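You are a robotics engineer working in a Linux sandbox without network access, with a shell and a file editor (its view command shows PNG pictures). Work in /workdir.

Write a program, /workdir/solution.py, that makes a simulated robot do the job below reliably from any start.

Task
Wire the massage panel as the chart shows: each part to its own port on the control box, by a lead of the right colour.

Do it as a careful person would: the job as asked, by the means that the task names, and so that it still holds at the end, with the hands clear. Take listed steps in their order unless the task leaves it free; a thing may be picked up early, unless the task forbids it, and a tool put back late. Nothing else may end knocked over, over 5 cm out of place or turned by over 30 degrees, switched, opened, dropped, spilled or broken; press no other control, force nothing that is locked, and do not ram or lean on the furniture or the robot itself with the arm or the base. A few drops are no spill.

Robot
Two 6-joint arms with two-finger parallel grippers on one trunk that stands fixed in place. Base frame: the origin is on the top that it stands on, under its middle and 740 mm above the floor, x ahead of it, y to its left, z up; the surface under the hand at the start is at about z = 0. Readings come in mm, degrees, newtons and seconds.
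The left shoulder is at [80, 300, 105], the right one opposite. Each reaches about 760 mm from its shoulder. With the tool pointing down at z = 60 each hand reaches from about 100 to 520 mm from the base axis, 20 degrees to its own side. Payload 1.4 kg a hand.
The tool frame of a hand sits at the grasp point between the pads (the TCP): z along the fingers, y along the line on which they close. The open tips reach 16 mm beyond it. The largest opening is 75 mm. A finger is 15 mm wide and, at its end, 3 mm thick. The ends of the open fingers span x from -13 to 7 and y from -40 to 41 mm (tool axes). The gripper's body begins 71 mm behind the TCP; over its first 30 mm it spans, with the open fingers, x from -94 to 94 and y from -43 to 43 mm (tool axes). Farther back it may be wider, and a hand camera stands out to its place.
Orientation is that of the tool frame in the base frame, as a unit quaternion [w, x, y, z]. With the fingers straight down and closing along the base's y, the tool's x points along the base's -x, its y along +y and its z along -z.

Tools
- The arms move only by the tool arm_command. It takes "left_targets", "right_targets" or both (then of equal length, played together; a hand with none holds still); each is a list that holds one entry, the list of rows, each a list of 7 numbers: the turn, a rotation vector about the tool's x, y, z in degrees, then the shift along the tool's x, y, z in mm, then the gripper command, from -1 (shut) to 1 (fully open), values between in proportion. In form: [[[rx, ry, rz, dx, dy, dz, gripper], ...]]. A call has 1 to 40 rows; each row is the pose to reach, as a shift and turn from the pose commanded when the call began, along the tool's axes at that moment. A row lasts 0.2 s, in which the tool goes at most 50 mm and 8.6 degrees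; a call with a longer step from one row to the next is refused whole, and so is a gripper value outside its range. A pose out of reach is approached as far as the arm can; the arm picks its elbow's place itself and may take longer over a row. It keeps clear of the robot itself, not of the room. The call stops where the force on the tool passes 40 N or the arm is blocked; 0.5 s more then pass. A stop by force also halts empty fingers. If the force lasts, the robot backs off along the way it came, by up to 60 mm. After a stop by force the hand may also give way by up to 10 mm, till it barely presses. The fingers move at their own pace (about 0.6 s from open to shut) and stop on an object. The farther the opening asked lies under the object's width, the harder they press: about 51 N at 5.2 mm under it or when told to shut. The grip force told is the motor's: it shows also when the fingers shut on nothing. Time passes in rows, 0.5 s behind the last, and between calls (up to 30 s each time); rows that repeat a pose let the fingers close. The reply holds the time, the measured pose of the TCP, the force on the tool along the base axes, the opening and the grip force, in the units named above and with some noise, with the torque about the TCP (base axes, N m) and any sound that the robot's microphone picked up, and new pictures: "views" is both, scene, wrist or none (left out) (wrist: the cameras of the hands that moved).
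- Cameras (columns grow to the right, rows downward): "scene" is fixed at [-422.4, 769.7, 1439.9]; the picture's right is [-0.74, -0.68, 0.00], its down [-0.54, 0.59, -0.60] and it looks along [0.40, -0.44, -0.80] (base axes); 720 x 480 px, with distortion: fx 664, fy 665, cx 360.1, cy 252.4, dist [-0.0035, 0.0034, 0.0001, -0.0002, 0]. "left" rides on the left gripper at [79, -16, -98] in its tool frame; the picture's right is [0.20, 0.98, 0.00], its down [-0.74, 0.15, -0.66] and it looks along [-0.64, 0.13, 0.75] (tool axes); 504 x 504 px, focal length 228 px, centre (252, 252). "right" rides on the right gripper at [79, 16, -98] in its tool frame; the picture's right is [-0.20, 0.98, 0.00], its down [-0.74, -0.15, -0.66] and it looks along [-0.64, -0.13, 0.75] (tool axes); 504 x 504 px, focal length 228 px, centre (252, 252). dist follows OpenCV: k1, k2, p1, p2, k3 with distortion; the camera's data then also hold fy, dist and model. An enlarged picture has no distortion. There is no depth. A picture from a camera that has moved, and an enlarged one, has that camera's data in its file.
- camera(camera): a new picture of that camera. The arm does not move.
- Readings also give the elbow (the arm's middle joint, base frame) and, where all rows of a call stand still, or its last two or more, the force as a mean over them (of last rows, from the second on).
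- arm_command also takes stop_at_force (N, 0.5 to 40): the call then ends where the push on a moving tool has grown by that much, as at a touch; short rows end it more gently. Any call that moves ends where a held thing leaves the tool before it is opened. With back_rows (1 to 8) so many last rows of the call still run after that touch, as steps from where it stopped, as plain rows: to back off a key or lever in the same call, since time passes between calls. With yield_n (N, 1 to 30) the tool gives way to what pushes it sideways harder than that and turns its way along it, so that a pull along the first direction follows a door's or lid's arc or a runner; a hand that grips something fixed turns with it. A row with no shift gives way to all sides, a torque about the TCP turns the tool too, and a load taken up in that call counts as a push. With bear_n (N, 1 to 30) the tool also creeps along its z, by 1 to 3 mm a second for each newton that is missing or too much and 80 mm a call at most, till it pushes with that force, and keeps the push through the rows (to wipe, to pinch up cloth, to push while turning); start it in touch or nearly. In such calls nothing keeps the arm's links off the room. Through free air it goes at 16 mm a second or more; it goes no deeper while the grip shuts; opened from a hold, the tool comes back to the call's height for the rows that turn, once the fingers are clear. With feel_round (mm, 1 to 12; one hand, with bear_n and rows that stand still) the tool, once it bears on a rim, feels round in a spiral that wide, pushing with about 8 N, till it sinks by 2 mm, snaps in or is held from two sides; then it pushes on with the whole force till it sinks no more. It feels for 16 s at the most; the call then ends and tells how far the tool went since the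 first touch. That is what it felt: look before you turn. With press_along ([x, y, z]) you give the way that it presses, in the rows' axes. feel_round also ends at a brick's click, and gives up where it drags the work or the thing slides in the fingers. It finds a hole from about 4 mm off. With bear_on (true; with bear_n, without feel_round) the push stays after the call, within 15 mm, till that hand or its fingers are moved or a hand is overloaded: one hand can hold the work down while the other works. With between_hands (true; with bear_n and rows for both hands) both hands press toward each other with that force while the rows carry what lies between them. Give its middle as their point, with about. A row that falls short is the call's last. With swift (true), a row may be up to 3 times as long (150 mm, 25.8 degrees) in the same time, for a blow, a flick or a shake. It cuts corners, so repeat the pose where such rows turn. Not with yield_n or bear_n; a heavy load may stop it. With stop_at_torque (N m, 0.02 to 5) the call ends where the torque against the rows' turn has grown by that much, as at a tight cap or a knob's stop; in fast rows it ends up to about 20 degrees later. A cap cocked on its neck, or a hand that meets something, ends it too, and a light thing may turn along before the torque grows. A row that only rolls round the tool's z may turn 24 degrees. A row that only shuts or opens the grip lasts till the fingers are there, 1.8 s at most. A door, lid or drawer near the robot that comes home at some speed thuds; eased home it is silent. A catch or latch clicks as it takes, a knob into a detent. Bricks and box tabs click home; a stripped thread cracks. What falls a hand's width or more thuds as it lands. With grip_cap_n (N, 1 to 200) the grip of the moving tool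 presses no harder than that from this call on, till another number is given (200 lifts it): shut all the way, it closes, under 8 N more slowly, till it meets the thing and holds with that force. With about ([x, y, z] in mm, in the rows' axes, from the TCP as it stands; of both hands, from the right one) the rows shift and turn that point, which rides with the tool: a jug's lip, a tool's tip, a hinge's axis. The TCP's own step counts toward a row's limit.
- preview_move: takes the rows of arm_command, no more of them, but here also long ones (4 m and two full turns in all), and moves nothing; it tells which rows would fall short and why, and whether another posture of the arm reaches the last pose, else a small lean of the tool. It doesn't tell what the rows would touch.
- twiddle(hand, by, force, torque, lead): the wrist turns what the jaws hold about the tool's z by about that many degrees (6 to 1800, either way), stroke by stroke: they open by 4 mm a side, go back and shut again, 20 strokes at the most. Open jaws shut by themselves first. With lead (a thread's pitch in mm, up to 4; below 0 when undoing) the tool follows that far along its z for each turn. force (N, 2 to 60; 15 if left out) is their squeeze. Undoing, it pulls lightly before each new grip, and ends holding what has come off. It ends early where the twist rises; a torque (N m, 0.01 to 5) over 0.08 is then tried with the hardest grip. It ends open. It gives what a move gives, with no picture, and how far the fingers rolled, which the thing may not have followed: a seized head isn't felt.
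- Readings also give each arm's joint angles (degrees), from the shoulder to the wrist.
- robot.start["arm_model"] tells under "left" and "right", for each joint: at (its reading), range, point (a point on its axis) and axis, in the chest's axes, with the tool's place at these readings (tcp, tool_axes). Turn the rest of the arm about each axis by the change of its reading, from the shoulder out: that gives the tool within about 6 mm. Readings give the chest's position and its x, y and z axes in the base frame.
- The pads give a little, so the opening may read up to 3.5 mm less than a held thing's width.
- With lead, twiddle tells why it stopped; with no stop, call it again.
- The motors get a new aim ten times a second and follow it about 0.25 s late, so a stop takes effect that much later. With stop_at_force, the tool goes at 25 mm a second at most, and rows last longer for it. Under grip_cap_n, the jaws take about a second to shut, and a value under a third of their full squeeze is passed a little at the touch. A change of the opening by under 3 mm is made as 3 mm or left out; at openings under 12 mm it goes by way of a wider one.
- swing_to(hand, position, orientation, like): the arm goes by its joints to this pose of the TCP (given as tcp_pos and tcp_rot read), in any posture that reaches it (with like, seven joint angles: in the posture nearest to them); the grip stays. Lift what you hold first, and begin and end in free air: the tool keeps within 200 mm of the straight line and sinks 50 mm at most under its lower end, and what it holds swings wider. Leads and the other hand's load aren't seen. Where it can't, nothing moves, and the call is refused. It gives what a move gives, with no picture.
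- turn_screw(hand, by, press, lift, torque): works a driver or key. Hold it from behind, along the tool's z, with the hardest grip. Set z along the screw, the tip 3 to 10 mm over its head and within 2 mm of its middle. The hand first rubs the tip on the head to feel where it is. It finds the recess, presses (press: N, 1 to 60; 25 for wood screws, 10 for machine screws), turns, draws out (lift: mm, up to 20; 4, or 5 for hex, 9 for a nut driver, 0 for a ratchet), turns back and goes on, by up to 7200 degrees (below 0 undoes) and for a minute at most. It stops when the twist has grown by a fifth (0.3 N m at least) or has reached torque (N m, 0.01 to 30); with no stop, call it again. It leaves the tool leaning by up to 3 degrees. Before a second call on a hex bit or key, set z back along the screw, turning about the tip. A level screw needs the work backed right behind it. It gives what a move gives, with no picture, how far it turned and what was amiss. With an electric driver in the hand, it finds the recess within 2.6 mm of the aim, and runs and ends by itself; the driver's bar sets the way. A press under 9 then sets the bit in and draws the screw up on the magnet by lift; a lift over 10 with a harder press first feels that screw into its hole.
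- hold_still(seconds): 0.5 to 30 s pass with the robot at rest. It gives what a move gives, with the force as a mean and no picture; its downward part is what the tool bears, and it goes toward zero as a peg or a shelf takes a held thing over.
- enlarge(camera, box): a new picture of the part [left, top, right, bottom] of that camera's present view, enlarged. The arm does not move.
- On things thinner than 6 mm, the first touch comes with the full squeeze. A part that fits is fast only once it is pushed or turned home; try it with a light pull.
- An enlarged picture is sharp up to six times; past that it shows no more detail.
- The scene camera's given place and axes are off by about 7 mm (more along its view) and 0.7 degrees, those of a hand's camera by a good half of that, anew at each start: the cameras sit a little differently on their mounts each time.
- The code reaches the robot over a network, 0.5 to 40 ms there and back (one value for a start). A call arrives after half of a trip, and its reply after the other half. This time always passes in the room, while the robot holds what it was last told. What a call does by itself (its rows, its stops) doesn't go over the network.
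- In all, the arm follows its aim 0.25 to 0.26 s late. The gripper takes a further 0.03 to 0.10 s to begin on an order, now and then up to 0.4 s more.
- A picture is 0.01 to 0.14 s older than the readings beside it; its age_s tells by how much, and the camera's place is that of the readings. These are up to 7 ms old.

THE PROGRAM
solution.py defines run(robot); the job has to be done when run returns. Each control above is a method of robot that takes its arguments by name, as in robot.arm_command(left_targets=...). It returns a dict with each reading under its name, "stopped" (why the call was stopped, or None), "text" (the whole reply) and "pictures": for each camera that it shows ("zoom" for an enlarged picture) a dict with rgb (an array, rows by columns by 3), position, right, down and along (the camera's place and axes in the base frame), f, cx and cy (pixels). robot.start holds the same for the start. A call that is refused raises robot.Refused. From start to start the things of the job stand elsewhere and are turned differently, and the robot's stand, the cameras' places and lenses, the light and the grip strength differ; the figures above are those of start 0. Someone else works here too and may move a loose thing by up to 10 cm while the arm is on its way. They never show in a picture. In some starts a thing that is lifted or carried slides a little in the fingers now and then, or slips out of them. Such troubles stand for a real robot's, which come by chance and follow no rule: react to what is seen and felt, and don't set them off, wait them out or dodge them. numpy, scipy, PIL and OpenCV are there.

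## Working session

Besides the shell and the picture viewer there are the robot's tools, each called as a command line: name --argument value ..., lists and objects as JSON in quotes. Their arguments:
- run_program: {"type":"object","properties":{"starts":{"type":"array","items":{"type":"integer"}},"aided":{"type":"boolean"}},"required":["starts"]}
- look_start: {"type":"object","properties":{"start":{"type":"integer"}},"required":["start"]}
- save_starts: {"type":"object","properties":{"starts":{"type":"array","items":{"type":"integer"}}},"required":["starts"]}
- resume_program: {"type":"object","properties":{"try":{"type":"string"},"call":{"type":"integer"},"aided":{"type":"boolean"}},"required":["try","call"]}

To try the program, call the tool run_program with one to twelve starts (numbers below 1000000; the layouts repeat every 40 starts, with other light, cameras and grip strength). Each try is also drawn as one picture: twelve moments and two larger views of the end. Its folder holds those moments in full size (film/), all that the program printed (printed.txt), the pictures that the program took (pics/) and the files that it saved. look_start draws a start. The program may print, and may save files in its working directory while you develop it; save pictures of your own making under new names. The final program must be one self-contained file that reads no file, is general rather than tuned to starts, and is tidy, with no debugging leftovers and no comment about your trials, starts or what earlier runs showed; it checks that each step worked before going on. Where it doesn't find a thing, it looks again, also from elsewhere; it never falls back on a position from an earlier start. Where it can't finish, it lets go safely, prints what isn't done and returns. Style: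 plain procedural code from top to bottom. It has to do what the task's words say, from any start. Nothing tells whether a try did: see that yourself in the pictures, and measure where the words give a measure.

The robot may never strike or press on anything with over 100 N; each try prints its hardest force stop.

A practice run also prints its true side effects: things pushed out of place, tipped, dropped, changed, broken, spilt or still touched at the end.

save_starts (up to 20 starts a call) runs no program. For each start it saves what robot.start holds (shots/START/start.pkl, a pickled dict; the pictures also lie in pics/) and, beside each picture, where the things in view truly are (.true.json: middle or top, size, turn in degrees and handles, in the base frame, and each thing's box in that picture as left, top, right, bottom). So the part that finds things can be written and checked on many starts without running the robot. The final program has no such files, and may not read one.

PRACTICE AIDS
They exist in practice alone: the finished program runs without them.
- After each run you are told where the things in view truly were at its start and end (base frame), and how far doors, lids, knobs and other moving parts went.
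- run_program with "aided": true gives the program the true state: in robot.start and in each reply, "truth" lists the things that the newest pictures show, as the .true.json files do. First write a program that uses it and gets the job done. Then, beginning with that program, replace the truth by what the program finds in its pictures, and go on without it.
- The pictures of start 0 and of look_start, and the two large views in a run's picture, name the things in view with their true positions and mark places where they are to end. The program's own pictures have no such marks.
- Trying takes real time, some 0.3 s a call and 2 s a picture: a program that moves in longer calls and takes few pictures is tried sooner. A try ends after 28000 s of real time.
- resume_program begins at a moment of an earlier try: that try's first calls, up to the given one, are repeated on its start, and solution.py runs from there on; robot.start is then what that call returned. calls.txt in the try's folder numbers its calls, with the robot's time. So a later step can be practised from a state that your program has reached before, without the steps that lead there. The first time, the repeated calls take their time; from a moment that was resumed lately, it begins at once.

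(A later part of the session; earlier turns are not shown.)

```bash
cd /workdir/src && sed -n 401,761p p4.py
```

```text
    """
    here, azimuth, _ = stance(arm)
    above = landing + 65 * heading(goal[1])
    crossing = here[1] * above[1] < 0
    route = [(at_height((here[0], np.sign(here[1]) * max(abs(here[1]), 200)), CARRY_HEIGHT), azimuth, 15)]
    if abs(here[1]) < 100 or (crossing and faces_panel(arm)):
        route = [(at_height(here, CARRY_HEIGHT), azimuth, 15), (at_height(here, CROSSING_HEIGHT), goal[1], 15),
                 (at_height(landing, CROSSING_HEIGHT), goal[1], 15)]
    elif crossing:
        route += [(at_height((-200, 170 * np.sign(y)), CARRY_HEIGHT), goal[1], 15) for y in (here[1], above[1])]
    glide(arm, (here + 40 * UP, azimuth, 15), *route, (at_height(above, CARRY_HEIGHT), goal[1], 15), step=25)
    peek(arm,above)
    arc = [(at_height(goal[0] + share * (above - goal[0]), height), *goal[1:])
           for share, height in ((.95, 215), (.55, 200), (.25, 160), (.03, 112))]
    glide(arm, *arc, goal, step=16)
    peek(arm,above)


def swing_over(arm, goal, anchor):
    """Take a lead's free end to a stance, as high over the other leads as its length allows."""
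    start, route = stance(arm), []
    for share in np.linspace(0, 1, 8):
        point, azimuth, tilt = between(arm, start, goal, share)
        dome = 50 + np.sqrt(max(205 ** 2 - span(point, anchor) ** 2, 0))
        height = min(dome, SAFE_HEIGHT, point[2] + 1.2 * span(start[0], goal[0]))
        route.append((at_height(point, max(point[2], height)), azimuth, tilt))
    glide(arm, *route, goal, step=22)


def before_wall(arm, plan, height, shift=0):
    """The stance in which the held plug's pin points at the wall, `height` above its top."""
    point, azimuth, tilt = plan.wall
    tilt = max(tilt, min(arm.held.angle - 60, 30))
    return stance_for(point + shift - 11 * heading(azimuth) + height * UP, azimuth, tilt, arm.held.tip)


def stand_upright(arm, plan):
    """Push the pin against a motor's side under a light grip, rising as the plug swings round,
    till it sits so that it is upright at the planned tilt of the hand.

    `plan.beyond` keeps how much farther off than it looks that wall has turned out to be.
    """
    def sine(angle):
        return np.sin(np.radians(angle))

    def see_wall():
        motor = plan.wall[0] + MOTOR_RADIUS * inward
        return find_motor(take_picture(arm, motor, 2.6), motor) - (MOTOR_RADIUS + 2.5) * inward

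    def lean_on_wall(lean, hand_tilt, pushes=1):
        goal = (point + (plan.beyond - 1 - length * sine(lean)) * inward
                + max(length * sine(90 - lean) - 9 - .275 * lean, 12 if lean < 20 else -99) * UP)
        for _ in range(pushes):
            forget_aim(arm)
            move(arm, hand_pose(goal, azimuth, hand_tilt), step=3)
            note('  push',lean,plan.beyond,(stance(arm)[0]-goal)@inward,stance(arm)[0][2]-goal[2],reading(arm,'wrist_force'),reading(arm,'finger_force'))
            if (goal - stance(arm)[0]) @ inward < 1.2:
                break
        return stance(arm)[0]

    def learn(lean):
        plan.beyond += np.clip(.9 * ((pads - point) @ inward + 1 + length * sine(lean) - plan.beyond), -4, 5)

    measure_plug(arm)
    _, azimuth, tilt = plan.wall
    last_lean = plan.tilt - tilt
    inward, length = heading(azimuth), arm.held.ahead + nose(arm.held.colour) - 2
    glide(arm, before_wall(arm, plan, 15), step=15)
    point = see_wall()
    if span(point, plan.wall[0]) > 14:
        raise RuntimeError("the panel has shifted")
    start = before_wall(arm, plan, -15, point - plan.wall[0])
    move(arm, hand_pose(start[0] + 30 * UP, *start[1:]))
    settle(arm, hand_pose(*start), 2)
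    squeeze(arm, 3)
    for lean, hand_tilt in ((40, start[2]), (27 + last_lean / 2, (start[2] + tilt) / 2)):
        if arm.held.angle - start[2] > lean - 8:
            lean_on_wall(lean, hand_tilt, 2)
    lean_on_wall(last_lean + 15, tilt)
    point = see_wall()
    for lean in last_lean + np.array([6, 2, 2, 2]):
        pads = lean_on_wall(lean, tilt)
        seen = see_held_plug(arm, tilt + lean, at_wall=True)
        if seen.fit < 1.65 or seen.angle < plan.tilt + 6 or plan.beyond > 10:
            break
        learn(seen.angle - tilt)
    squeeze(arm)
    move(arm, *(hand_pose(at_height(pads - 16 * inward, z), azimuth, tilt) for z in (pads[2], SOCKET_TOP + 52)),
         step=10)
    arm.held = held_plug(arm.held.colour, tilt + lean, arm.held.ahead)
    measure_plug(arm)
    learn(arm.held.angle - tilt)


def push_home(arm, tilt):
    """Push along the plug, if need be rocking it about its tip, till it clicks; then ease off."""
    start, along = stance(arm)[0], held_axis(tilt).tolist()
    rocking = [[*(angle * axis), 0, 0, 0] for axis in (np.array([0, 1, 0]), held_axis(tilt + 90))
               for angle in (3, 6, 0, -6, -3, 0)]
    for force, rows in ((27, [[0] * 6] * 8), (30, rocking)):
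        send_rows(arm, rows, bear_n=force, press_along=along, about=arm.held.tip.tolist())
        note('  feel',stance(arm)[0]-start,reading(arm,'wrist_force'),arm.clicked)
        if arm.clicked or start[2] - stance(arm)[0][2] > PINS[arm.held.colour][0] + 8:
            break
    send_rows(arm, [[0] * 6] * 3, bear_n=3, press_along=along)
    note('  eased',stance(arm)[0]-start,reading(arm,'wrist_force'))
    forget_aim(arm)
    return arm.clicked


def push_again(arm, floor, tilt):
    """If the pin is well down in its hole, let the plug straighten, take it higher up and push once more."""
    seen = see_held_plug(arm, tilt, at_wall=True)
    note('  depth',floor-apply(tool_now(arm),seen.tip)[2],seen)
    if seen.fit < 1.65 or floor - apply(tool_now(arm), seen.tip)[2] < 6:
        return False
    set_gap(arm, NARROW_GAP)
    rise(arm, max(5 - seen.ahead, 1), 3)
    squeeze(arm)
    arm.held = held_plug(seen.colour, tilt, max(seen.ahead, 5))
    return holding(arm) and push_home(arm, tilt)


def insert(arm, socket, azimuth, tilt, nudge):
    """Set the pin down by the socket, hop it into the hole as the camera shows, and push it home."""
    def tip_at(point):
        return hand_pose(point, azimuth, tilt, arm.held.tip)

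    aim, arm.clicked = socket - 7.5 * heading(azimuth) - 4.5 * UP, False
    settle(arm, tip_at(aim + 21 * UP), 1.5, 10)
    for hop in range(7):
        above = aim + (11 if hop else 16) * UP
        move(arm, tip_at(above - 5 * heading(azimuth + 30)), tip_at(above - 3 * UP), tip_at(aim), step=2.5)
        picture = take_picture(arm, socket, 3.6)
        tip = apply(picture.tool, arm.held.tip)
        if hop == 0:
            floor = tip[2]
            aim[2] = floor - 4.5
        sunk = np.clip(floor - tip[2], 0, 2)
        pin = on_level(picture, project(picture, tip), SOCKET_TOP - .25 - sunk)
        miss = at_height(find_ring(picture, socket) + nudge - pin, 0)
        note('  hop',hop,'aim',aim-socket,'tip',tip-socket,'miss',miss[:2],reading(arm,'wrist_force'))
        if hop and (sunk > 1.8 or np.linalg.norm(miss) < .6 + .15 * hop):
            return push_home(arm, tilt) or push_again(arm, floor, tilt)
        if np.linalg.norm(miss) > 22:
            break
        move(arm, tip_at(aim + 11 * UP), step=4)
        aim += miss * (.8 if hop else 1)
    return False


def let_go(arm):
    """Open the fingers and draw them straight up along the lead."""
    set_gap(arm, 23)
    arm.held = None
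    rise(arm, 40, 12)
    rise(arm, max(SAFE_HEIGHT - stance(arm)[0][2], 0), 20)


def plug_in(job, plan, socket, anchor=None):
    """Stand the held plug upright and seat it. A lead with no seated end is laid out on the way."""
    arm, place, plan.beyond, failures = plan.arm, at_height(socket, SOCKET_TOP), 0.0, 0
    for _ in range(8):
        tilts, arrived = arm.held.angle + np.array([2, 4, 0, 6]), span(stance(arm)[0], place) < 25
        fitting = (arm.held.angle < np.clip(plan.tilt + 11, 36 * arrived, 48)
                   and plan_insertion(job, arm, socket, plan.azimuth, tilts))
        note(' fitting',fitting)
        if not fitting:
            if arm.held.angle < plan.tilt + 4 or (arrived and not anchor):
                break
            if anchor:
                swing_over(arm, before_wall(arm, plan, 38), anchor)
            else:
                travel(arm, before_wall(arm, plan, 38), LOW_HEIGHT, 22)
            stand_upright(arm, plan)
            continue
        above = place + 45 * UP - 7.5 * heading(fitting.azimuth)
        goal = stance_for(above, fitting.azimuth, fitting.tilt, arm.held.tip)
        if arrived:
            travel(arm, goal, 0, 10)
        elif anchor:
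            swing_over(arm, goal, anchor)
        else:
            carry(arm, goal, place + 1.15 * (plan.spot - place))
        measure_plug(arm)
        if abs(arm.held.angle + 2 - fitting.tilt) > 4:
            continue
        if insert(arm, place, fitting.azimuth, fitting.tilt, 1.5 * (failures > 1) * heading(120 * failures)):
            job.seated[socket] = SimpleNamespace(arm=arm, stance=stance(arm), held=arm.held, misses=0)
            let_go(arm)
            peek(arm,place)
            return
        failures += 1
        rise(arm, place[2] + 70 - stance(arm)[0][2], 6)
        arm.held.fit = 0.0
        measure_plug(arm)
    raise RuntimeError("the plug did not go in")


def lay_down(job, arm, lead):
    """Put the held plug flat on the table: out from its seated end, or where the lead was taken."""
    anchor = next((end for end in (lead.port, lead.socket) if end in job.seated), None)
    if anchor:
        place, azimuth = lead.spot, azimuth_of(lead.spot[:2] - anchor)
    else:
        place, azimuth = lead.home.get(arm.name, (apply(job.room, (-170, 240 * arm.side, 0)), 180))
    tilt = next((tilt for tilt in range(int(max(-15, arm.held.angle - 90)), 30, 3)
                 if spare(job, arm, at_height(place, 20), azimuth, tilt)), 15)
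    lean, length = np.radians(arm.held.angle - tilt), np.linalg.norm(arm.held.tip - PAD)
    flat = at_height(place, ground(place, 30) + 9)
    goal = flat + length * ((1 - np.sin(lean)) * heading(azimuth) + max(np.cos(lean), 0) * UP), azimuth, tilt
    if anchor:
        swing_over(arm, goal, anchor)
    else:
        carry(arm, goal, place - 250 * heading(azimuth))
    lead.lost_at.append(place)
    if lean < np.radians(70):
        squeeze(arm, 3)
        glide(arm, ((goal[0] + flat) / 2, azimuth, tilt), (flat, azimuth, tilt), step=4)
    let_go(arm)


def unplug(job, lead, socket):
    """Take a seated plug as it was let go, pull it out, and put the lead back on the table."""
    arm, (point, azimuth, tilt) = job.seated[socket].arm, job.seated[socket].stance
    take_turn(job, arm)
    set_gap(arm, NARROW_GAP + 3)
    travel(arm, (point + 35 * UP, azimuth, tilt), step=22)
    settle(arm, hand_pose(point + 3 * UP, azimuth, tilt))
    squeeze(arm)
    if not holding(arm):
        job.seated[socket].misses += 1
        if job.seated[socket].misses > 1 and reading(arm, "finger_gap") < 6:
            del job.seated[socket]
        raise RuntimeError("the fingers missed the seated plug")
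    arm.held = job.seated.pop(socket).held
    rise(arm, 45, 4)
    lay_down(job, arm, lead)


# ---------------------------------------------------------------- the job

def first_end(job, lead):
    """Plug a lead from the table into its port, with its other end laid out beside the box."""
    plans = [plan for plan in (plan_first_end(job, arm, lead) for arm in job.arms) if plan]
    note('plans',[(p.arm.name,p) for p in plans])
    if not plans:
        raise RuntimeError("the port is out of reach")
    found, out_of_reach = find_loose_lead(job, lead, plans)
    if not found:
        if draw_out(job, out_of_reach):
            return
        lead.searches += 1
        raise RuntimeError(f"no {lead.colour} lead is in reach")
    plug, plan = found
    if not ground(plug.centre, 22):
        lead.home[plan.arm.name] = plug.centre, plug.azimuth
    pick(job, plan.arm, plug)
    plan.wall = plan_wall(job, plan.arm, plan.tilt, *stance(plan.arm)[:2])
    note('wall',plan.wall)
    if not plan.wall:
        raise RuntimeError("there is no place to stand the plug upright")
    lead.spot, lead.tries, lead.lost_at = plan.spot, 0, []
    plug_in(job, plan, lead.port)


def second_end(job, lead, anchor):
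    """Plug in the free end of a lead whose other end is in the socket `anchor`.

    Where that end can't be had after a second look, or has given trouble five times, the lead
    comes out again, to be laid out anew.
    """
    socket = lead.socket if anchor == lead.port else lead.port
    lead.tries += 1
    plug = lead.tries <= 5 and find_free_end(job, lead, anchor)
    plan = plug and plan_second_end(job, plug, anchor, socket, 4 * (lead.tries > 1))
    note('free',plug,plan and plan.arm.name,plan)
    if FORCE(lead): plan=None; lead.tries=2
    if plan:
        pick(job, plan.arm, plug)
        plug_in(job, plan, socket, anchor)
    elif lead.tries == 1:
        lead.lost_at += [plug.centre] if plug else []
        raise RuntimeError("the free end can't be had")
    else:
        unplug(job, lead, anchor)
    check_panel(job)


def recover(job, lead):
    """After a setback, put down what is held, bring the hand up empty, and look the panel over."""
    for attempt in range(3):
        arm = job.busy
        try:
            if attempt == 0 and arm.held and reading(arm, "finger_gap") > 1.5:
                squeeze(arm)
                lay_down(job, arm, lead)
            else:
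                if arm.held or arm.grip < -.9:
                    lead.lost_at.append(stance(arm)[0])
                let_go(arm)
            return check_panel(job)
        except (RuntimeError, arm.robot.Refused) as trouble:
            print(f"{lead.name}: {trouble}.")
            note('TROUBLE',trouble)
    raise RuntimeError("the arm can't get clear")


def connect(job, lead):
    """Work on a lead till both its ends are seated, or the attempts or the time are used up."""
    last_search = lead.searches + 3
    for _ in range(24):
        seated = [end for end in (lead.port, lead.socket) if end in job.seated]
        if len(seated) == 2 or lead.searches == last_search or job.busy.reply["t"] > TIME_LIMIT:
            return
        checkpoint(job,lead.name,len(seated))
        try:
            if seated:
                second_end(job, lead, seated[0])
            else:
                first_end(job, lead)
        except (RuntimeError, job.busy.robot.Refused) as trouble:
            print(f"{lead.name}: {trouble}.")
            note('TROUBLE',trouble)
            peek(job.busy,stance(job.busy)[0])
            recover(job, lead)


def unwired(job):
    return [lead for lead in job.leads if lead.port not in job.seated or lead.socket not in job.seated]


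def wire(job):
    for _ in range(3):
        job.missed = []
        for lead in unwired(job):
            job.abandoned = [other.spot for other in unwired(job) if other is not lead and other.port in job.seated]
            connect(job, lead)
    park(job.busy)


def run(robot):
    arms = [new_arm(robot, name) for name in ("left", "right")]
    leads = [SimpleNamespace(name=name, colour=colour, port=port, socket=socket,
                             spot=None, home={}, lost_at=[], tries=0, searches=0)
             for name, (colour, port, socket) in WIRING.items()]
    job = SimpleNamespace(arms=arms, busy=arms[1], leads=leads, seated={}, missed=[], abandoned=[],
                          room=np.eye(4), first_seen=None)
    try:
        if not find_panel(job):
            raise RuntimeError("the panel was not found")
        job.arms = [arm for arm in arms if calibrate(job, arm)]
        if not job.arms:
            raise RuntimeError("neither hand could be located against the panel")
        follow_panel(job)
        wire(job)
    except (RuntimeError, robot.Refused) as trouble:
        print(f"Stopped: {trouble}.")
        set_gap(job.busy, OPEN_GAP)
    left = [lead.name for lead in unwired(job)]
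    print(f"Not wired: {', '.join(left)}." if left else "All seven parts are wired.")
```

```bash
cd /workdir && head -5 runs/049_start216/calls.txt | cut -c1-400; grep -n -i "stop\|block" runs/049_start216/calls.txt | grep -v stop_at_force | cut -c1-260 | head -20; cat src/sq.py src/near.py src/ends.py src/mk; ls runs/049_start216/pics | head -8; ls runs/049_start216/film
```

```text
1 2.5 s arm_command
2 5.3 s arm_command
3 5.3 s camera
4 6.9 s arm_command
5 6.9 s camera
import sys,glob,cv2,numpy as np
# seq.py RUN cols size from to [step]
run=sys.argv[1]; cols,size,a,b=map(int,sys.argv[2:6]); ims=[]
for f in sorted(glob.glob(f'/workdir/runs/{run}/pics/*.png'),key=lambda f:int(f.split('/')[-1].split('_')[0])):
    n=int(f.split('/')[-1].split('_')[0])
    if a<=n<=b and 'scene' not in f:
        im=cv2.resize(cv2.imread(f),(size,size),interpolation=cv2.INTER_AREA); im=(255*(im/255)**.8).astype('u1'); cv2.putText(im,str(n),(3,14),0,.5,(0,255,255),1); ims.append(im)
print(len(ims))
while len(ims)%cols: ims.append(0*ims[0])
cv2.imwrite('/workdir/pics/m.png',np.vstack([np.hstack(ims[i:i+cols]) for i in range(0,len(ims),cols)]))
import sys,glob,json,cv2,numpy as np
# near.py RUN x y z maxdist from to : pictures that show a base-frame point from close by
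run=sys.argv[1]; P=np.array(list(map(float,sys.argv[2:5]))); far=float(sys.argv[5]); a,b=map(int,sys.argv[6:8]); ims=[]
for f in sorted(glob.glob(f'/workdir/runs/{run}/pics/*.png'),key=lambda f:int(f.split('/')[-1].split('_')[0])):
    n=int(f.split('/')[-1].split('_')[0])
    if not a<=n<=b or 'scene' in f: continue
    j=json.load(open(f[:-3]+'json')); d=P-j['position']; z=d@j['along']
    if z<20 or np.linalg.norm(d)>far: continue
    u,v=j['cx']+j['f']*(d@j['right'])/z,j['cy']+j['f']*(d@j['down'])/z
    if not(0<u<504 and 0<v<504): continue
    h=int(45*j['f']/z); im=cv2.getRectSubPix(cv2.imread(f),(2*h,2*h),(u,v)); im=cv2.resize(im,(300,300),interpolation=cv2.INTER_CUBIC); cv2.putText(im,str(n),(3,14),0,.5,(0,255,255),1); ims.append(im)
print(len(ims)); ims=ims[:25]
while len(ims)%5: ims.append(0*ims[0])
cv2.imwrite('/workdir/pics/m.png',np.vstack([np.hstack(ims[i:i+5]) for i in range(0,len(ims),5)]))
import sys,glob,cv2,numpy as np
ims=[]
for run in sys.argv[2:]:
    f=max((f for f in glob.glob(f'/workdir/runs/{run}/pics/*.png') if f.endswith(('left.png','right.png'))),key=lambda f:int(f.split('/')[-1].split('_')[0]))
    im=cv2.imread(f)[0:290,40:460]; im=cv2.resize(im,(630,435),interpolation=cv2.INTER_CUBIC); im=(255*(im/255)**.8).astype('u1'); cv2.putText(im,run[9:],(3,18),0,.7,(0,0,255),2); ims.append(im)
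cols=int(sys.argv[1])
while len(ims)%cols: ims.append(0*ims[0])
cv2.imwrite('/workdir/pics/m.png',np.vstack([np.hstack(ims[i:i+cols]) for i in range(0,len(ims),cols)]))
#!/bin/bash
# mk [peek 0/1] [run call]
cd /workdir/src; cat p1.py p2.py p3.py p4.py dbg.py > ../solution.py
echo "PEEKING=${1:-0}" >> ../solution.py
if [ -n "$2" ]; then echo "RESUME=('$2',$3)"; else echo "RESUME=None"; fi >> ../solution.py
echo "LIMIT=${LIMIT:-4}" >> ../solution.py
python3 -m py_compile ../solution.py
echo "UNPLUG='${UNPLUG:-}'.split()" >> ../solution.py
echo "UPTO='${UPTO:-}'" >> ../solution.py
000_left.json
000_left.png
000_right.json
000_right.png
000_scene.json
000_scene.png
004_left.json
004_left.png
00_0s.png
01_99s.png
02_260s.png
03_623s.png
04_959s.png
05_1456s.png
06_1992s.png
07_2579s.png
08_3172s.png
09_3903s.png
10_4797s.png
11_5852s.png
```

```bash
cd /workdir && awk '$2>940 && $2<1330' runs/049_start216/calls.txt | awk '{printf "%s:%s:%s ", $1,$2,substr($4,1,3)}' | fold -w 220; echo; cat src/dbg.py
```

```text
664:941.7:arm 665:941.7:enl 666:942.9:arm 667:945.4:arm 668:945.5:enl 669:947.6:arm 670:948.7:arm 671:950.3:arm 672:951.6:arm 673:953.5:arm 674:954.6:arm 675:958.6:arm 676:958.6:cam 677:963.4:arm 678:963.4:enl 679:968.2:
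arm 680:968.2:enl 681:969.8:arm 682:970.6:arm 683:971.3:arm 684:973.0:arm 685:973.7:arm 686:975.1:arm 687:975.1:enl 688:976.5:arm 689:976.5:enl 690:981.0:arm 691:981.0:enl 692:982.1:arm 693:982.1:enl 694:982.9:arm 695:98
4.0:arm 696:985.1:arm 697:987.0:arm 698:988.0:arm 699:989.3:arm 700:990.4:arm 701:990.4:enl 702:991.6:arm 703:991.6:enl 704:992.9:arm 705:994.6:arm 706:994.6:enl 707:999.4:arm 708:1003.9:arm 709:1007.9:arm 710:1012.5:arm
 711:1013.8:arm 712:1013.8:enl 713:1015.1:arm 714:1015.8:arm 715:1018.7:arm 716:1018.7:enl 717:1019.9:arm 718:1022.2:arm 719:1022.2:enl 720:1024.4:arm 721:1025.5:arm 722:1027.1:arm 723:1028.4:arm 724:1030.3:arm 725:1034.
9:arm 726:1036.0:arm 727:1036.9:arm 728:1041.2:arm 729:1041.3:enl 730:1044.8:arm 731:1044.8:enl 732:1046.4:arm 733:1047.1:arm 734:1047.8:arm 735:1048.6:arm 736:1050.3:arm 737:1051.0:arm 738:1052.3:arm 739:1052.3:enl 740:
1053.8:arm 741:1053.8:enl 742:1058.5:arm 743:1059.6:arm 744:1059.6:enl 745:1060.7:arm 746:1060.7:enl 747:1061.5:arm 748:1062.4:arm 749:1063.5:arm 750:1065.5:arm 751:1066.7:arm 752:1067.8:arm 753:1068.7:arm 754:1068.7:enl
 755:1069.7:arm 756:1069.7:enl 757:1071.0:arm 758:1072.9:arm 759:1072.9:enl 760:1077.6:arm 761:1079.5:arm 762:1079.5:enl 763:1080.8:arm 764:1083.7:arm 765:1083.7:enl 766:1084.9:arm 767:1087.2:arm 768:1087.2:enl 769:1089.
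4:arm 770:1090.5:arm 771:1092.0:arm 772:1093.4:arm 773:1095.5:arm 774:1100.1:arm 775:1101.2:arm 776:1102.2:arm 777:1105.9:arm 778:1105.9:cam 779:1110.8:arm 780:1110.8:enl 781:1114.0:arm 782:1115.3:arm 783:1118.4:arm 784:
1118.4:enl 785:1122.6:arm 786:1122.6:enl 787:1124.1:arm 788:1124.8:arm 789:1126.5:arm 790:1127.3:arm 791:1128.6:arm 792:1128.6:enl 793:1130.1:arm 794:1130.1:enl 795:1134.3:arm 796:1134.4:enl 797:1135.4:arm 798:1135.5:enl
 799:1136.2:arm 800:1137.1:arm 801:1138.2:arm 802:1140.2:arm 803:1141.8:arm 804:1143.1:arm 805:1143.8:arm 806:1144.8:arm 807:1144.8:enl 808:1146.0:arm 809:1146.0:enl 810:1147.2:arm 811:1148.9:arm 812:1149.0:enl 813:1153.
4:arm 814:1158.0:arm 815:1159.3:arm 816:1159.3:enl 817:1160.8:arm 818:1161.5:arm 819:1162.2:arm 820:1165.2:arm 821:1165.2:enl 822:1166.5:arm 823:1169.2:arm 824:1169.3:enl 825:1171.4:arm 826:1172.5:arm 827:1174.1:arm 828:
1175.4:arm 829:1177.3:arm 830:1178.5:arm 831:1183.0:arm 832:1183.9:arm 833:1183.9:enl 834:1187.9:arm 835:1187.9:enl 836:1193.3:arm 837:1194.5:arm 838:1194.5:enl 839:1196.0:arm 840:1196.8:arm 841:1197.5:arm 842:1199.2:arm
 843:1199.9:arm 844:1201.3:arm 845:1201.3:enl 846:1202.7:arm 847:1202.8:enl 848:1207.5:arm 849:1209.3:arm 850:1209.3:enl 851:1210.3:arm 852:1210.4:enl 853:1211.1:arm 854:1212.2:arm 855:1213.3:arm 856:1215.3:arm 857:1216.
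7:arm 858:1218.0:arm 859:1219.0:arm 860:1220.1:arm 861:1220.1:enl 862:1221.2:arm 863:1221.3:enl 864:1222.3:arm 865:1222.3:enl 866:1223.6:arm 867:1225.3:arm 868:1225.3:enl 869:1228.2:arm 870:1228.2:enl 871:1229.5:arm 872:
1232.4:arm 873:1232.4:enl 874:1233.6:arm 875:1236.1:arm 876:1236.1:enl 877:1238.3:arm 878:1239.4:arm 879:1240.5:arm 880:1241.9:arm 881:1243.8:arm 882:1247.3:arm 883:1251.1:arm 884:1251.1:cam 885:1256.0:arm 886:1256.0:enl
 887:1258.7:arm 888:1258.7:enl 889:1262.8:arm 890:1262.8:enl 891:1267.9:arm 892:1269.4:arm 893:1269.4:enl 894:1272.3:arm 895:1272.3:enl 896:1275.5:arm 897:1275.5:enl 898:1280.6:arm 899:1280.6:enl 900:1283.0:arm 901:1286.
9:arm 902:1288.1:arm 903:1288.8:arm 904:1289.5:arm 905:1290.8:arm 906:1294.0:arm 907:1298.6:arm 908:1302.6:arm 909:1307.1:arm 910:1309.3:arm 911:1310.5:arm 912:1312.6:arm 913:1313.3:arm 914:1314.0:arm 915:1314.8:arm 916:
1315.5:arm 917:1316.2:arm 918:1316.9:arm 919:1317.9:arm 920:1318.8:arm 921:1321.9:arm 922:1322.7:arm 923:1323.4:arm 924:1324.1:arm 925:1324.9:arm 926:1325.6:arm 927:1326.3:arm 928:1327.0:arm 929:1327.8:arm 930:1328.5:arm
 931:1329.5:arm 


# ---- development only
import pickle, sys, copy
np.set_printoptions(precision=1, suppress=True, linewidth=170, legacy='1.25')
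LOG=[]; TRUTH=[None]; CALLS=[0]; ROBOT=[None]
class Spy:
    def __init__(s,r): s.r=r; s.start=r.start; s.Refused=r.Refused; ROBOT[0]=s
    def __getattr__(s,n):
        f=getattr(s.r,n)
        def g(**k):
            o=f(**k); CALLS[0]+=1
            if o.get('pictures'): TRUTH[0]=o.get('truth')
            if o.get('stopped'): note('STOP',o['stopped'])
            if 'out of reach' in o['text']: note('  short',[l[55:] for l in o['text'].split('\n') if 'out of reach' in l],sys._getframe(4).f_code.co_name)
            if 'heard' in o['text'] and 'feel_round' not in k: note([l for l in o['text'].split('\n') if 'heard' in l])
            return o
        return g
NOTES=open('notes.txt','w')
def fmt(a):
    if isinstance(a,SimpleNamespace): return '{'+' '.join(f'{k}={fmt(v)}' for k,v in vars(a).items() if k not in('picture','arm','colour','tip','eye'))+'}'
    if isinstance(a,(list,tuple)): return '['+' '.join(fmt(v) for v in a)+']'
    if isinstance(a,np.ndarray): return '('+' '.join('%.1f'%v for v in a.ravel())+')'
    if isinstance(a,(float,np.floating)): return '%.2f'%a if abs(a)<1.5 else '%.1f'%a
    return str(a)
TROUBLES=[0]
class Enough(Exception): pass
def note(*a):
    print(CALLS[0],*map(fmt,a),file=NOTES,flush=True); TROUBLES[0]+=a[0]=='TROUBLE' if isinstance(a[0],str) else 0
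_tp=take_picture
def take_picture(arm,*a,**k):
    p=_tp(arm,*a,**k); q=SimpleNamespace(**{x:y for x,y in vars(p).items() if x!='rgb'})
    q.truth=[t for t in TRUTH[0] or [] if 'plug' in t['name']]; q.error=arm.error.copy(); q.arm=arm.name; q.mount=arm.mount; q.table=arm.table; q.call=CALLS[0]; q.gap=reading(arm,'finger_gap')
    q.tag=sys._getframe(1).f_code.co_name; q.by=sys._getframe(2).f_code.co_name; LOG.append(q); pickle.dump(LOG,open('log.pkl','wb'))
    return p
_sh=fit_held_plug
def fit_held_plug(arm,picture,colour,angle,*a):
    h=_sh(arm,picture,colour,angle,*a); c=h.tip-nose(colour)*held_axis(h.angle); LOG[-1].held=(colour,angle,c,h.angle); LOG[-1].args=a; LOG[-1].by=sys._getframe(2).f_code.co_name; pickle.dump(LOG,open('log.pkl','wb'))
    C=np.mean([a.error[6:9] for a in JOB[0].arms],0)*[1,1,0]; P=apply(picture.tool,c)
    t=[t for t in LOG[-1].truth if np.linalg.norm(t['centre']+C-P)<25]
    note('  held',h,'tilt %.1f'%np.degrees(np.arccos(-(picture.tool[:3,:3]@held_axis(h.angle))[2])),[x.get('tilt') for x in t]); return h
_fp=find_plugs
def find_plugs(job,arm,picture,colour,middle,radius,pitch):
    o=_fp(job,arm,picture,colour,middle,radius,pitch); LOG[-1].found=(colour,middle,radius,pitch,o); pickle.dump(LOG,open('log.pkl','wb')); note(' look',arm.name,middle,o); return o
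_fa=find_again
def find_again(arm,picture,earlier):
    o=_fa(arm,picture,earlier); LOG[-1].found=(earlier.colour,earlier,0,0,[o]); pickle.dump(LOG,open('log.pkl','wb')); return o
JOB=[None]; PEEK=[]
def peek(arm,P):
    if not PEEKING: return
    if not PEEK: PEEK.append(ROBOT[0].camera(camera='scene')['pictures']['scene'])
    s=PEEK[0]; d=np.array([0,P[1]*.6,110])-arm.error[6:9]-s['position']; z=d@s['along']; u=s['cx']+s['f']*(d@s['right'])/z; v=s['cy']+s['f']*(d@s['down'])/z; h=260*s['f']/z
    ROBOT[0].enlarge(camera='scene',box=[int(max(0,u-h*1.3)),int(max(0,v-h)),int(min(720,u+h*1.3)),int(min(480,v+h))]); SCENES.append(CALLS[0]); pickle.dump(SCENES,open('scenes.pkl','wb'))
SCENES=[]
def seat_check(arm,place):
    picture=take_picture(arm,place+10*UP,3.6); h=fit_held_plug(arm,picture,arm.held.colour,arm.held.angle,True); LOG[-1].place=place; LOG[-1].before=arm.held; pickle.dump(LOG,open('log.pkl','wb'))
    foot=apply(picture.tool,h.tip-PINS[h.colour][0]*held_axis(h.angle)); ring=find_ring(picture,place)
    off=on_level(picture,project(picture,foot),SOCKET_TOP)-ring; back=unit((place-picture.camera[:3,3])*[1,1,0])
    return off@back, foot[2]-SOCKET_TOP
FORCED=[]
def FORCE(lead):
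    if lead.name in UNPLUG and lead.name not in FORCED: FORCED.append(lead.name); note('FORCED UNPLUG'); return True
def checkpoint(job,*name):
    JOB[0]=job; note('=====',*name,'t',job.busy.reply['t'])
    every=list({id(a):a for a in job.arms+[job.busy]}.values())
    for a in every: a.robot=None; a.reply={k:v for k,v in a.reply.items() if k not in('pictures','truth')}; a.lens=dict(a.lens)
    pickle.dump(job,open(f'job{CALLS[0]}.pkl','wb'))
    for a in every: a.robot=ROBOT[0]
    if TROUBLES[0]>=LIMIT or name[0]==UPTO: raise Enough
_run=run
def run(robot):
    try: run2(robot)
    except Enough: print('enough')
def run2(robot):
    robot=Spy(robot)
    if not RESUME: return _run(robot)
    jobs=[(pickle.load(open(f'/workdir/runs/{r.split(":")[0]}/job{r.split(":")[1]}.pkl','rb')),r) for r in RESUME[0].split(',')]
    job,r=min(jobs,key=lambda j:abs(j[0].busy.reply['t']-robot.start['t'])+np.abs(np.subtract(j[0].busy.reply['right_tcp_pos'],robot.start['right_tcp_pos'])).sum()); CALLS[0]=int(r.split(':')[1]); print(r)
    for a in job.arms+[job.busy]: a.robot=robot
    wire(job); print([l.name for l in unwired(job)])
```

```bash
cd /workdir/src && python3 sq.py 049_start216 6 260 776 900
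```

```text
30
```

View /workdir/pics/m.png

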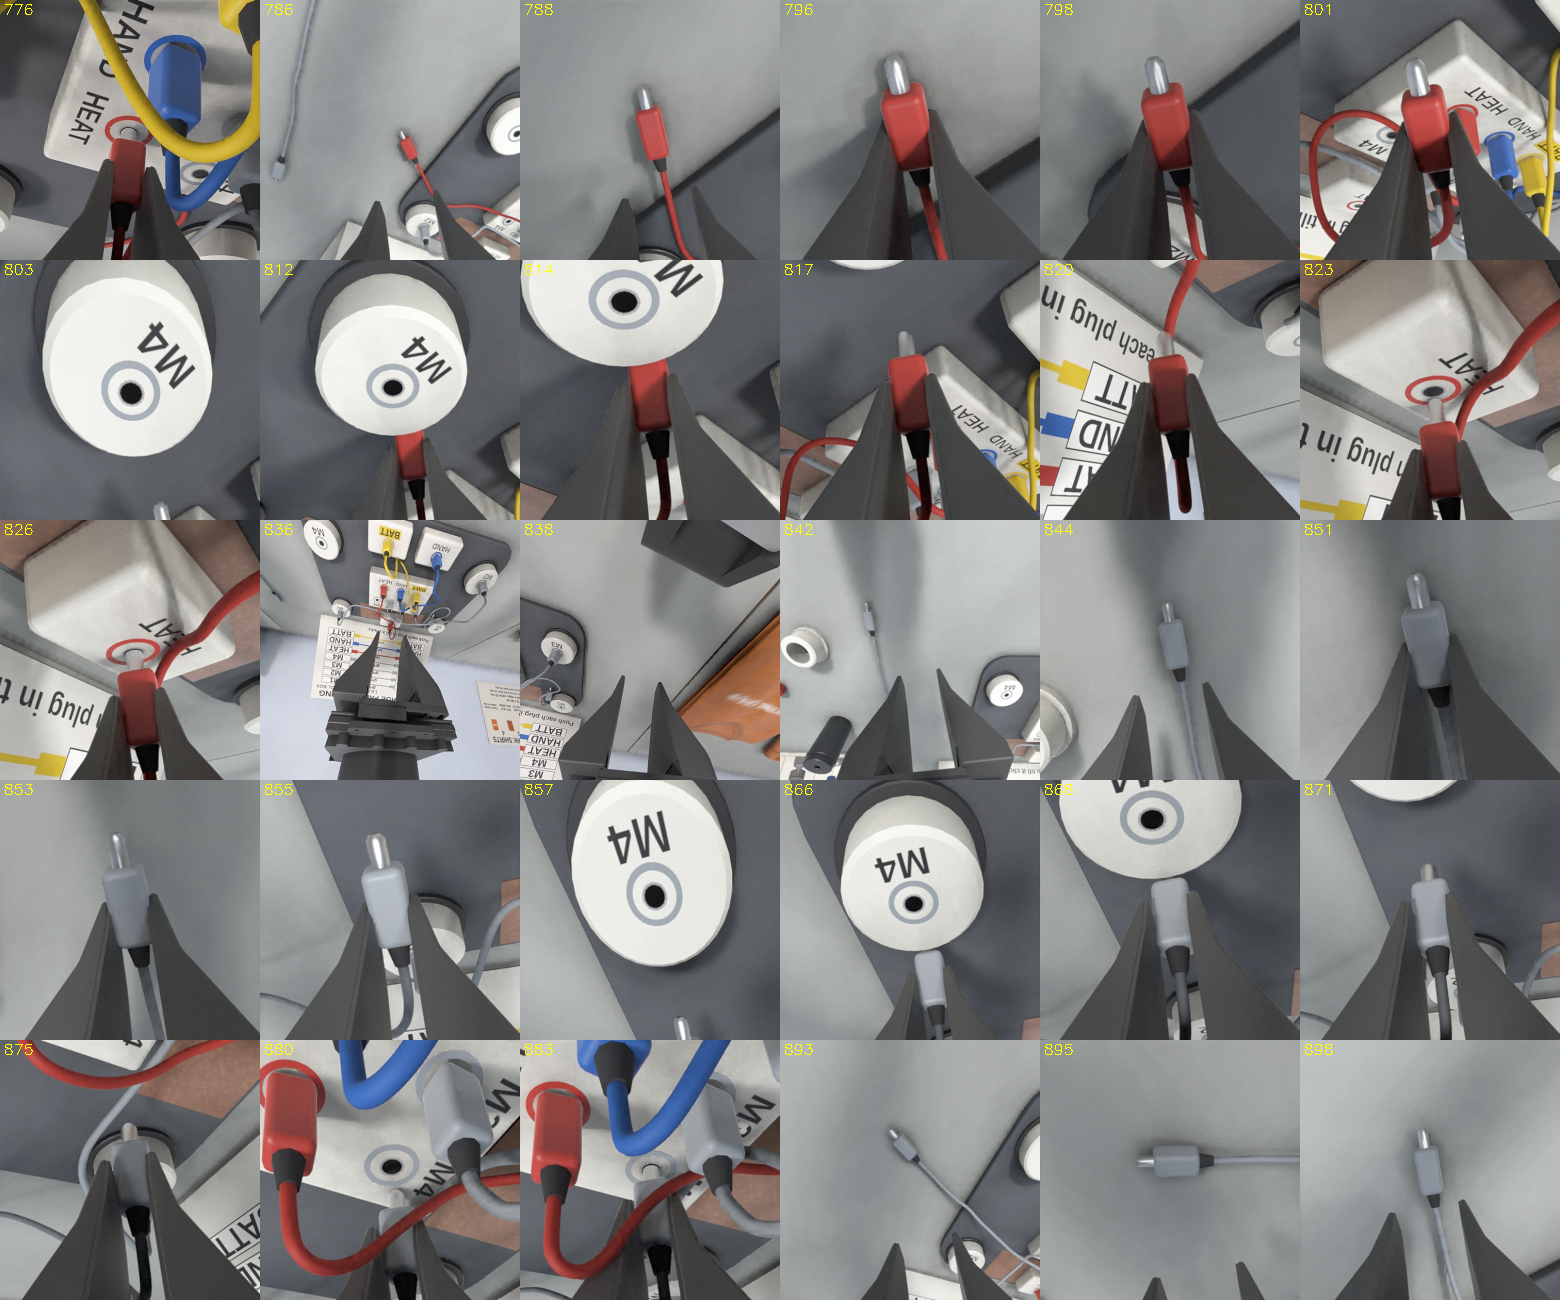

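```bash
cd /workdir/src && python3 sq.py 049_start216 6 260 900 1120
```

```text
57
```

View /workdir/pics/m.png

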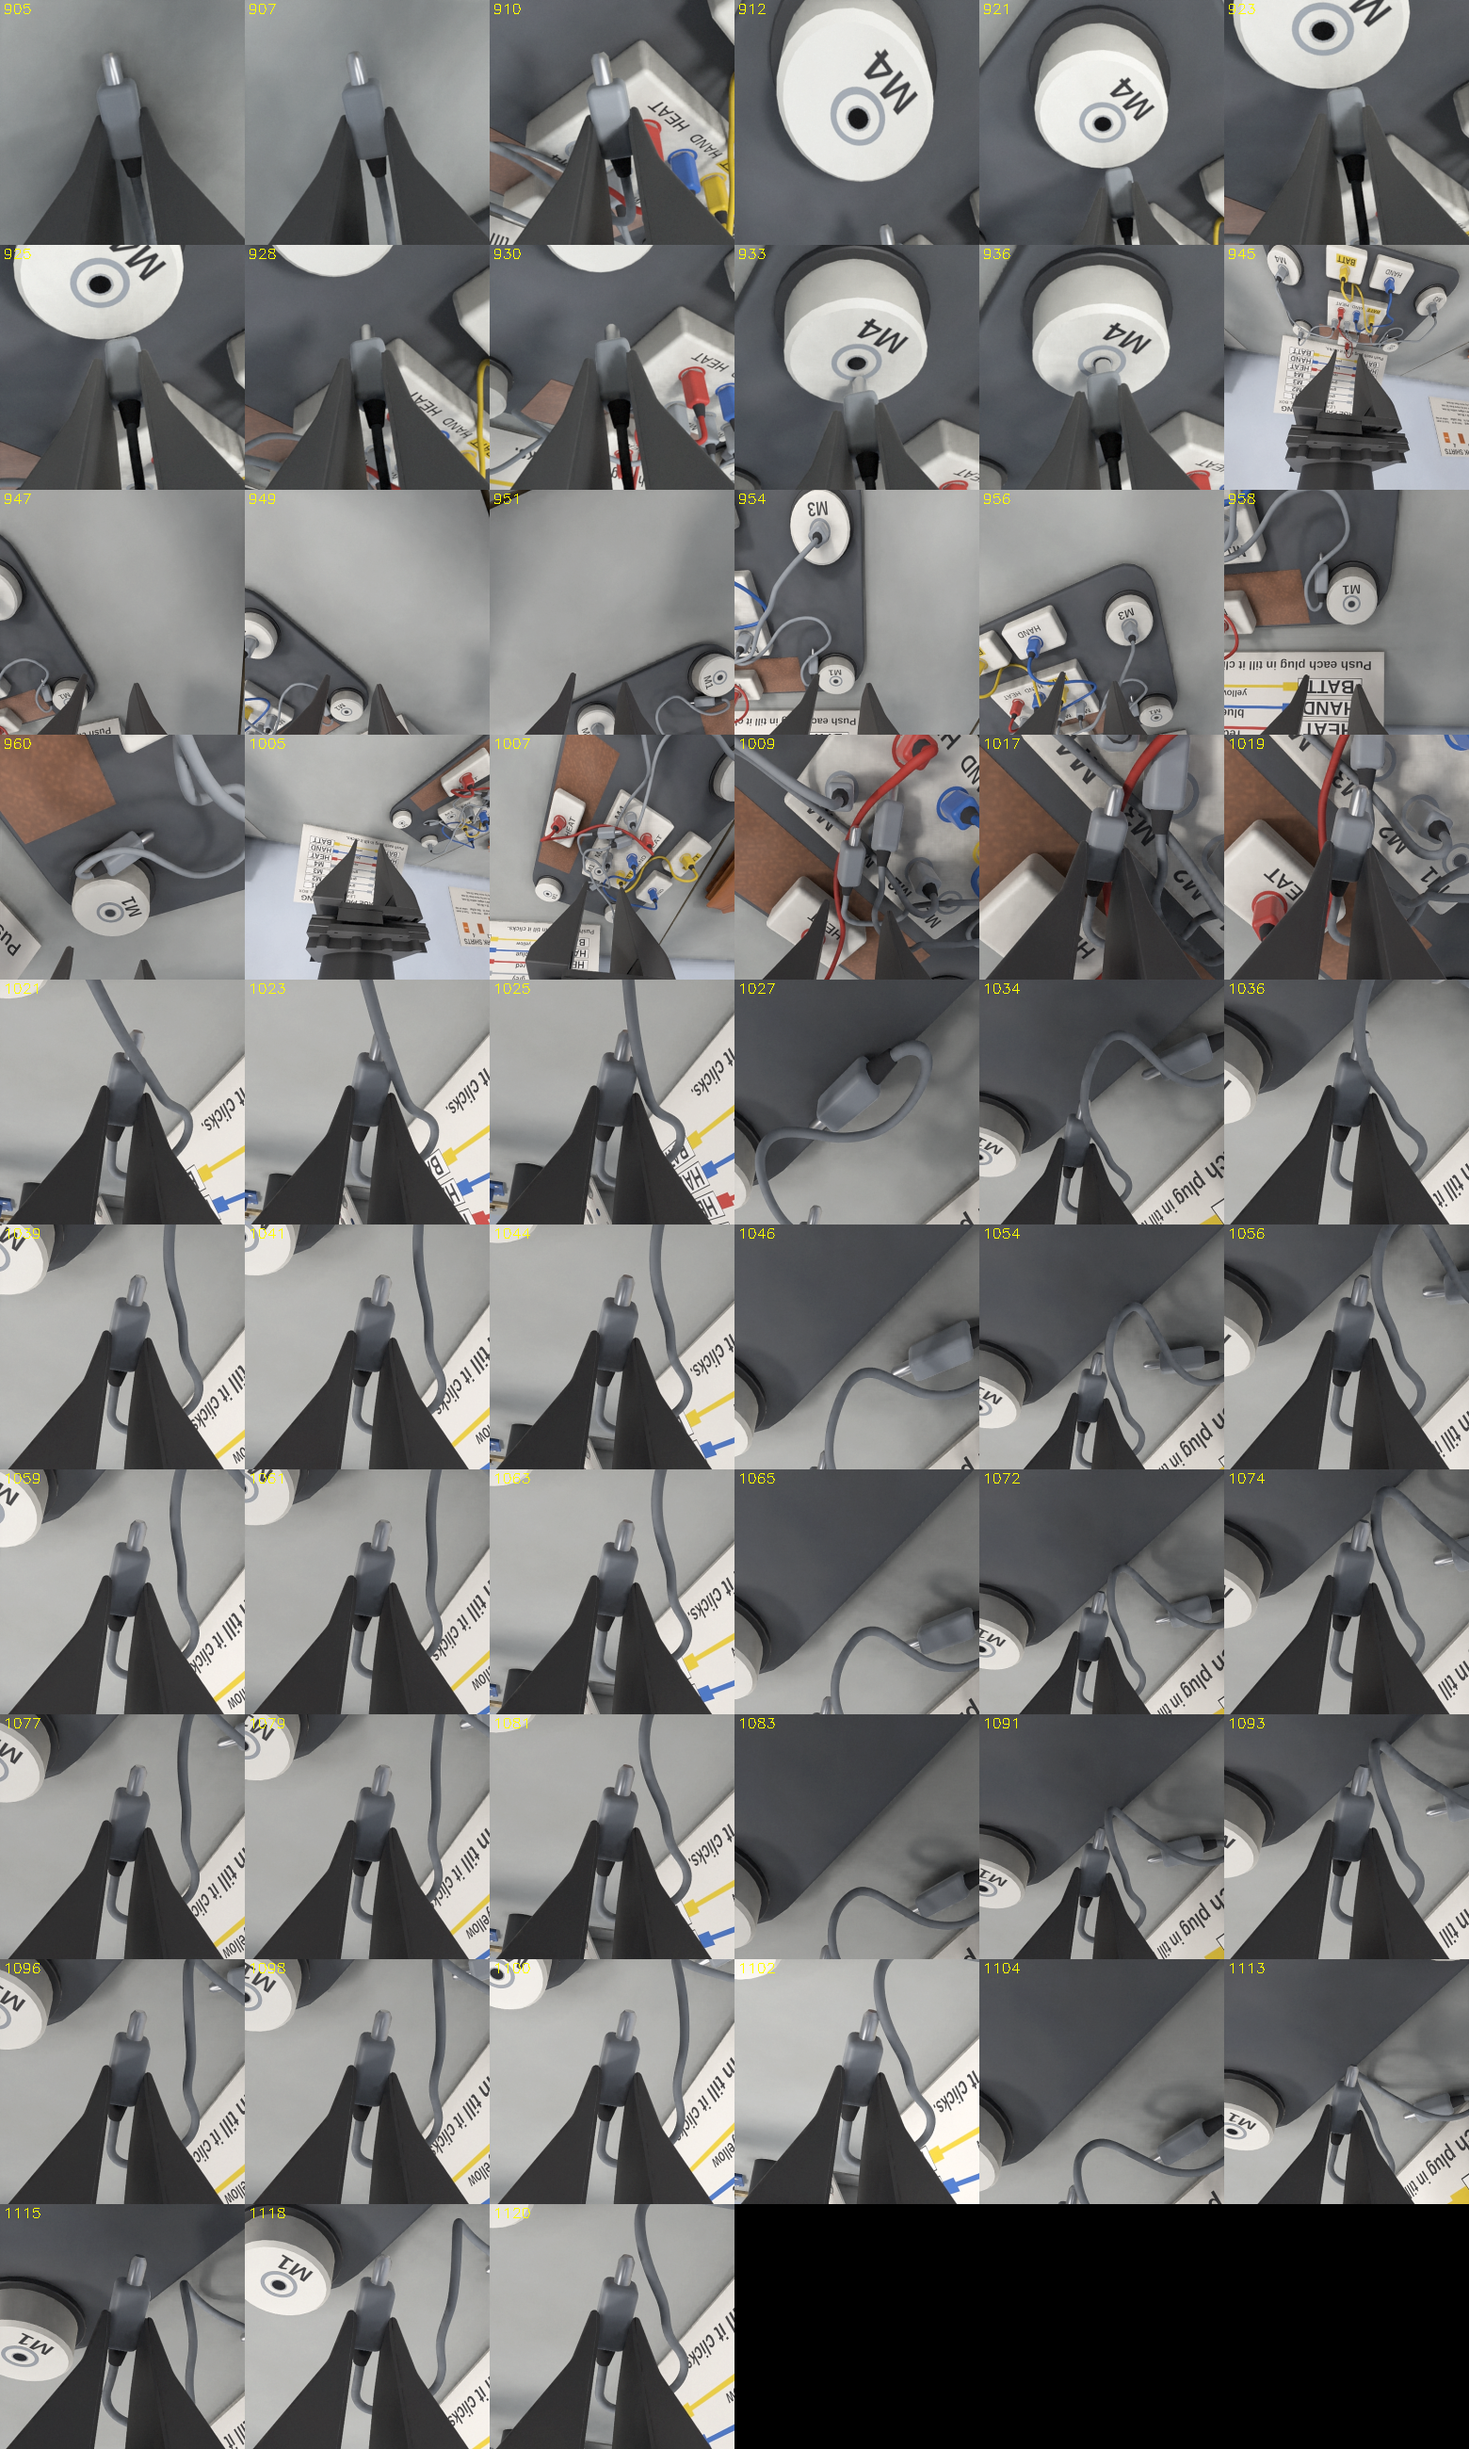

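```bash
cd /workdir/src && python3 sq.py 049_start216 8 195 470 745
```

```text
66
```

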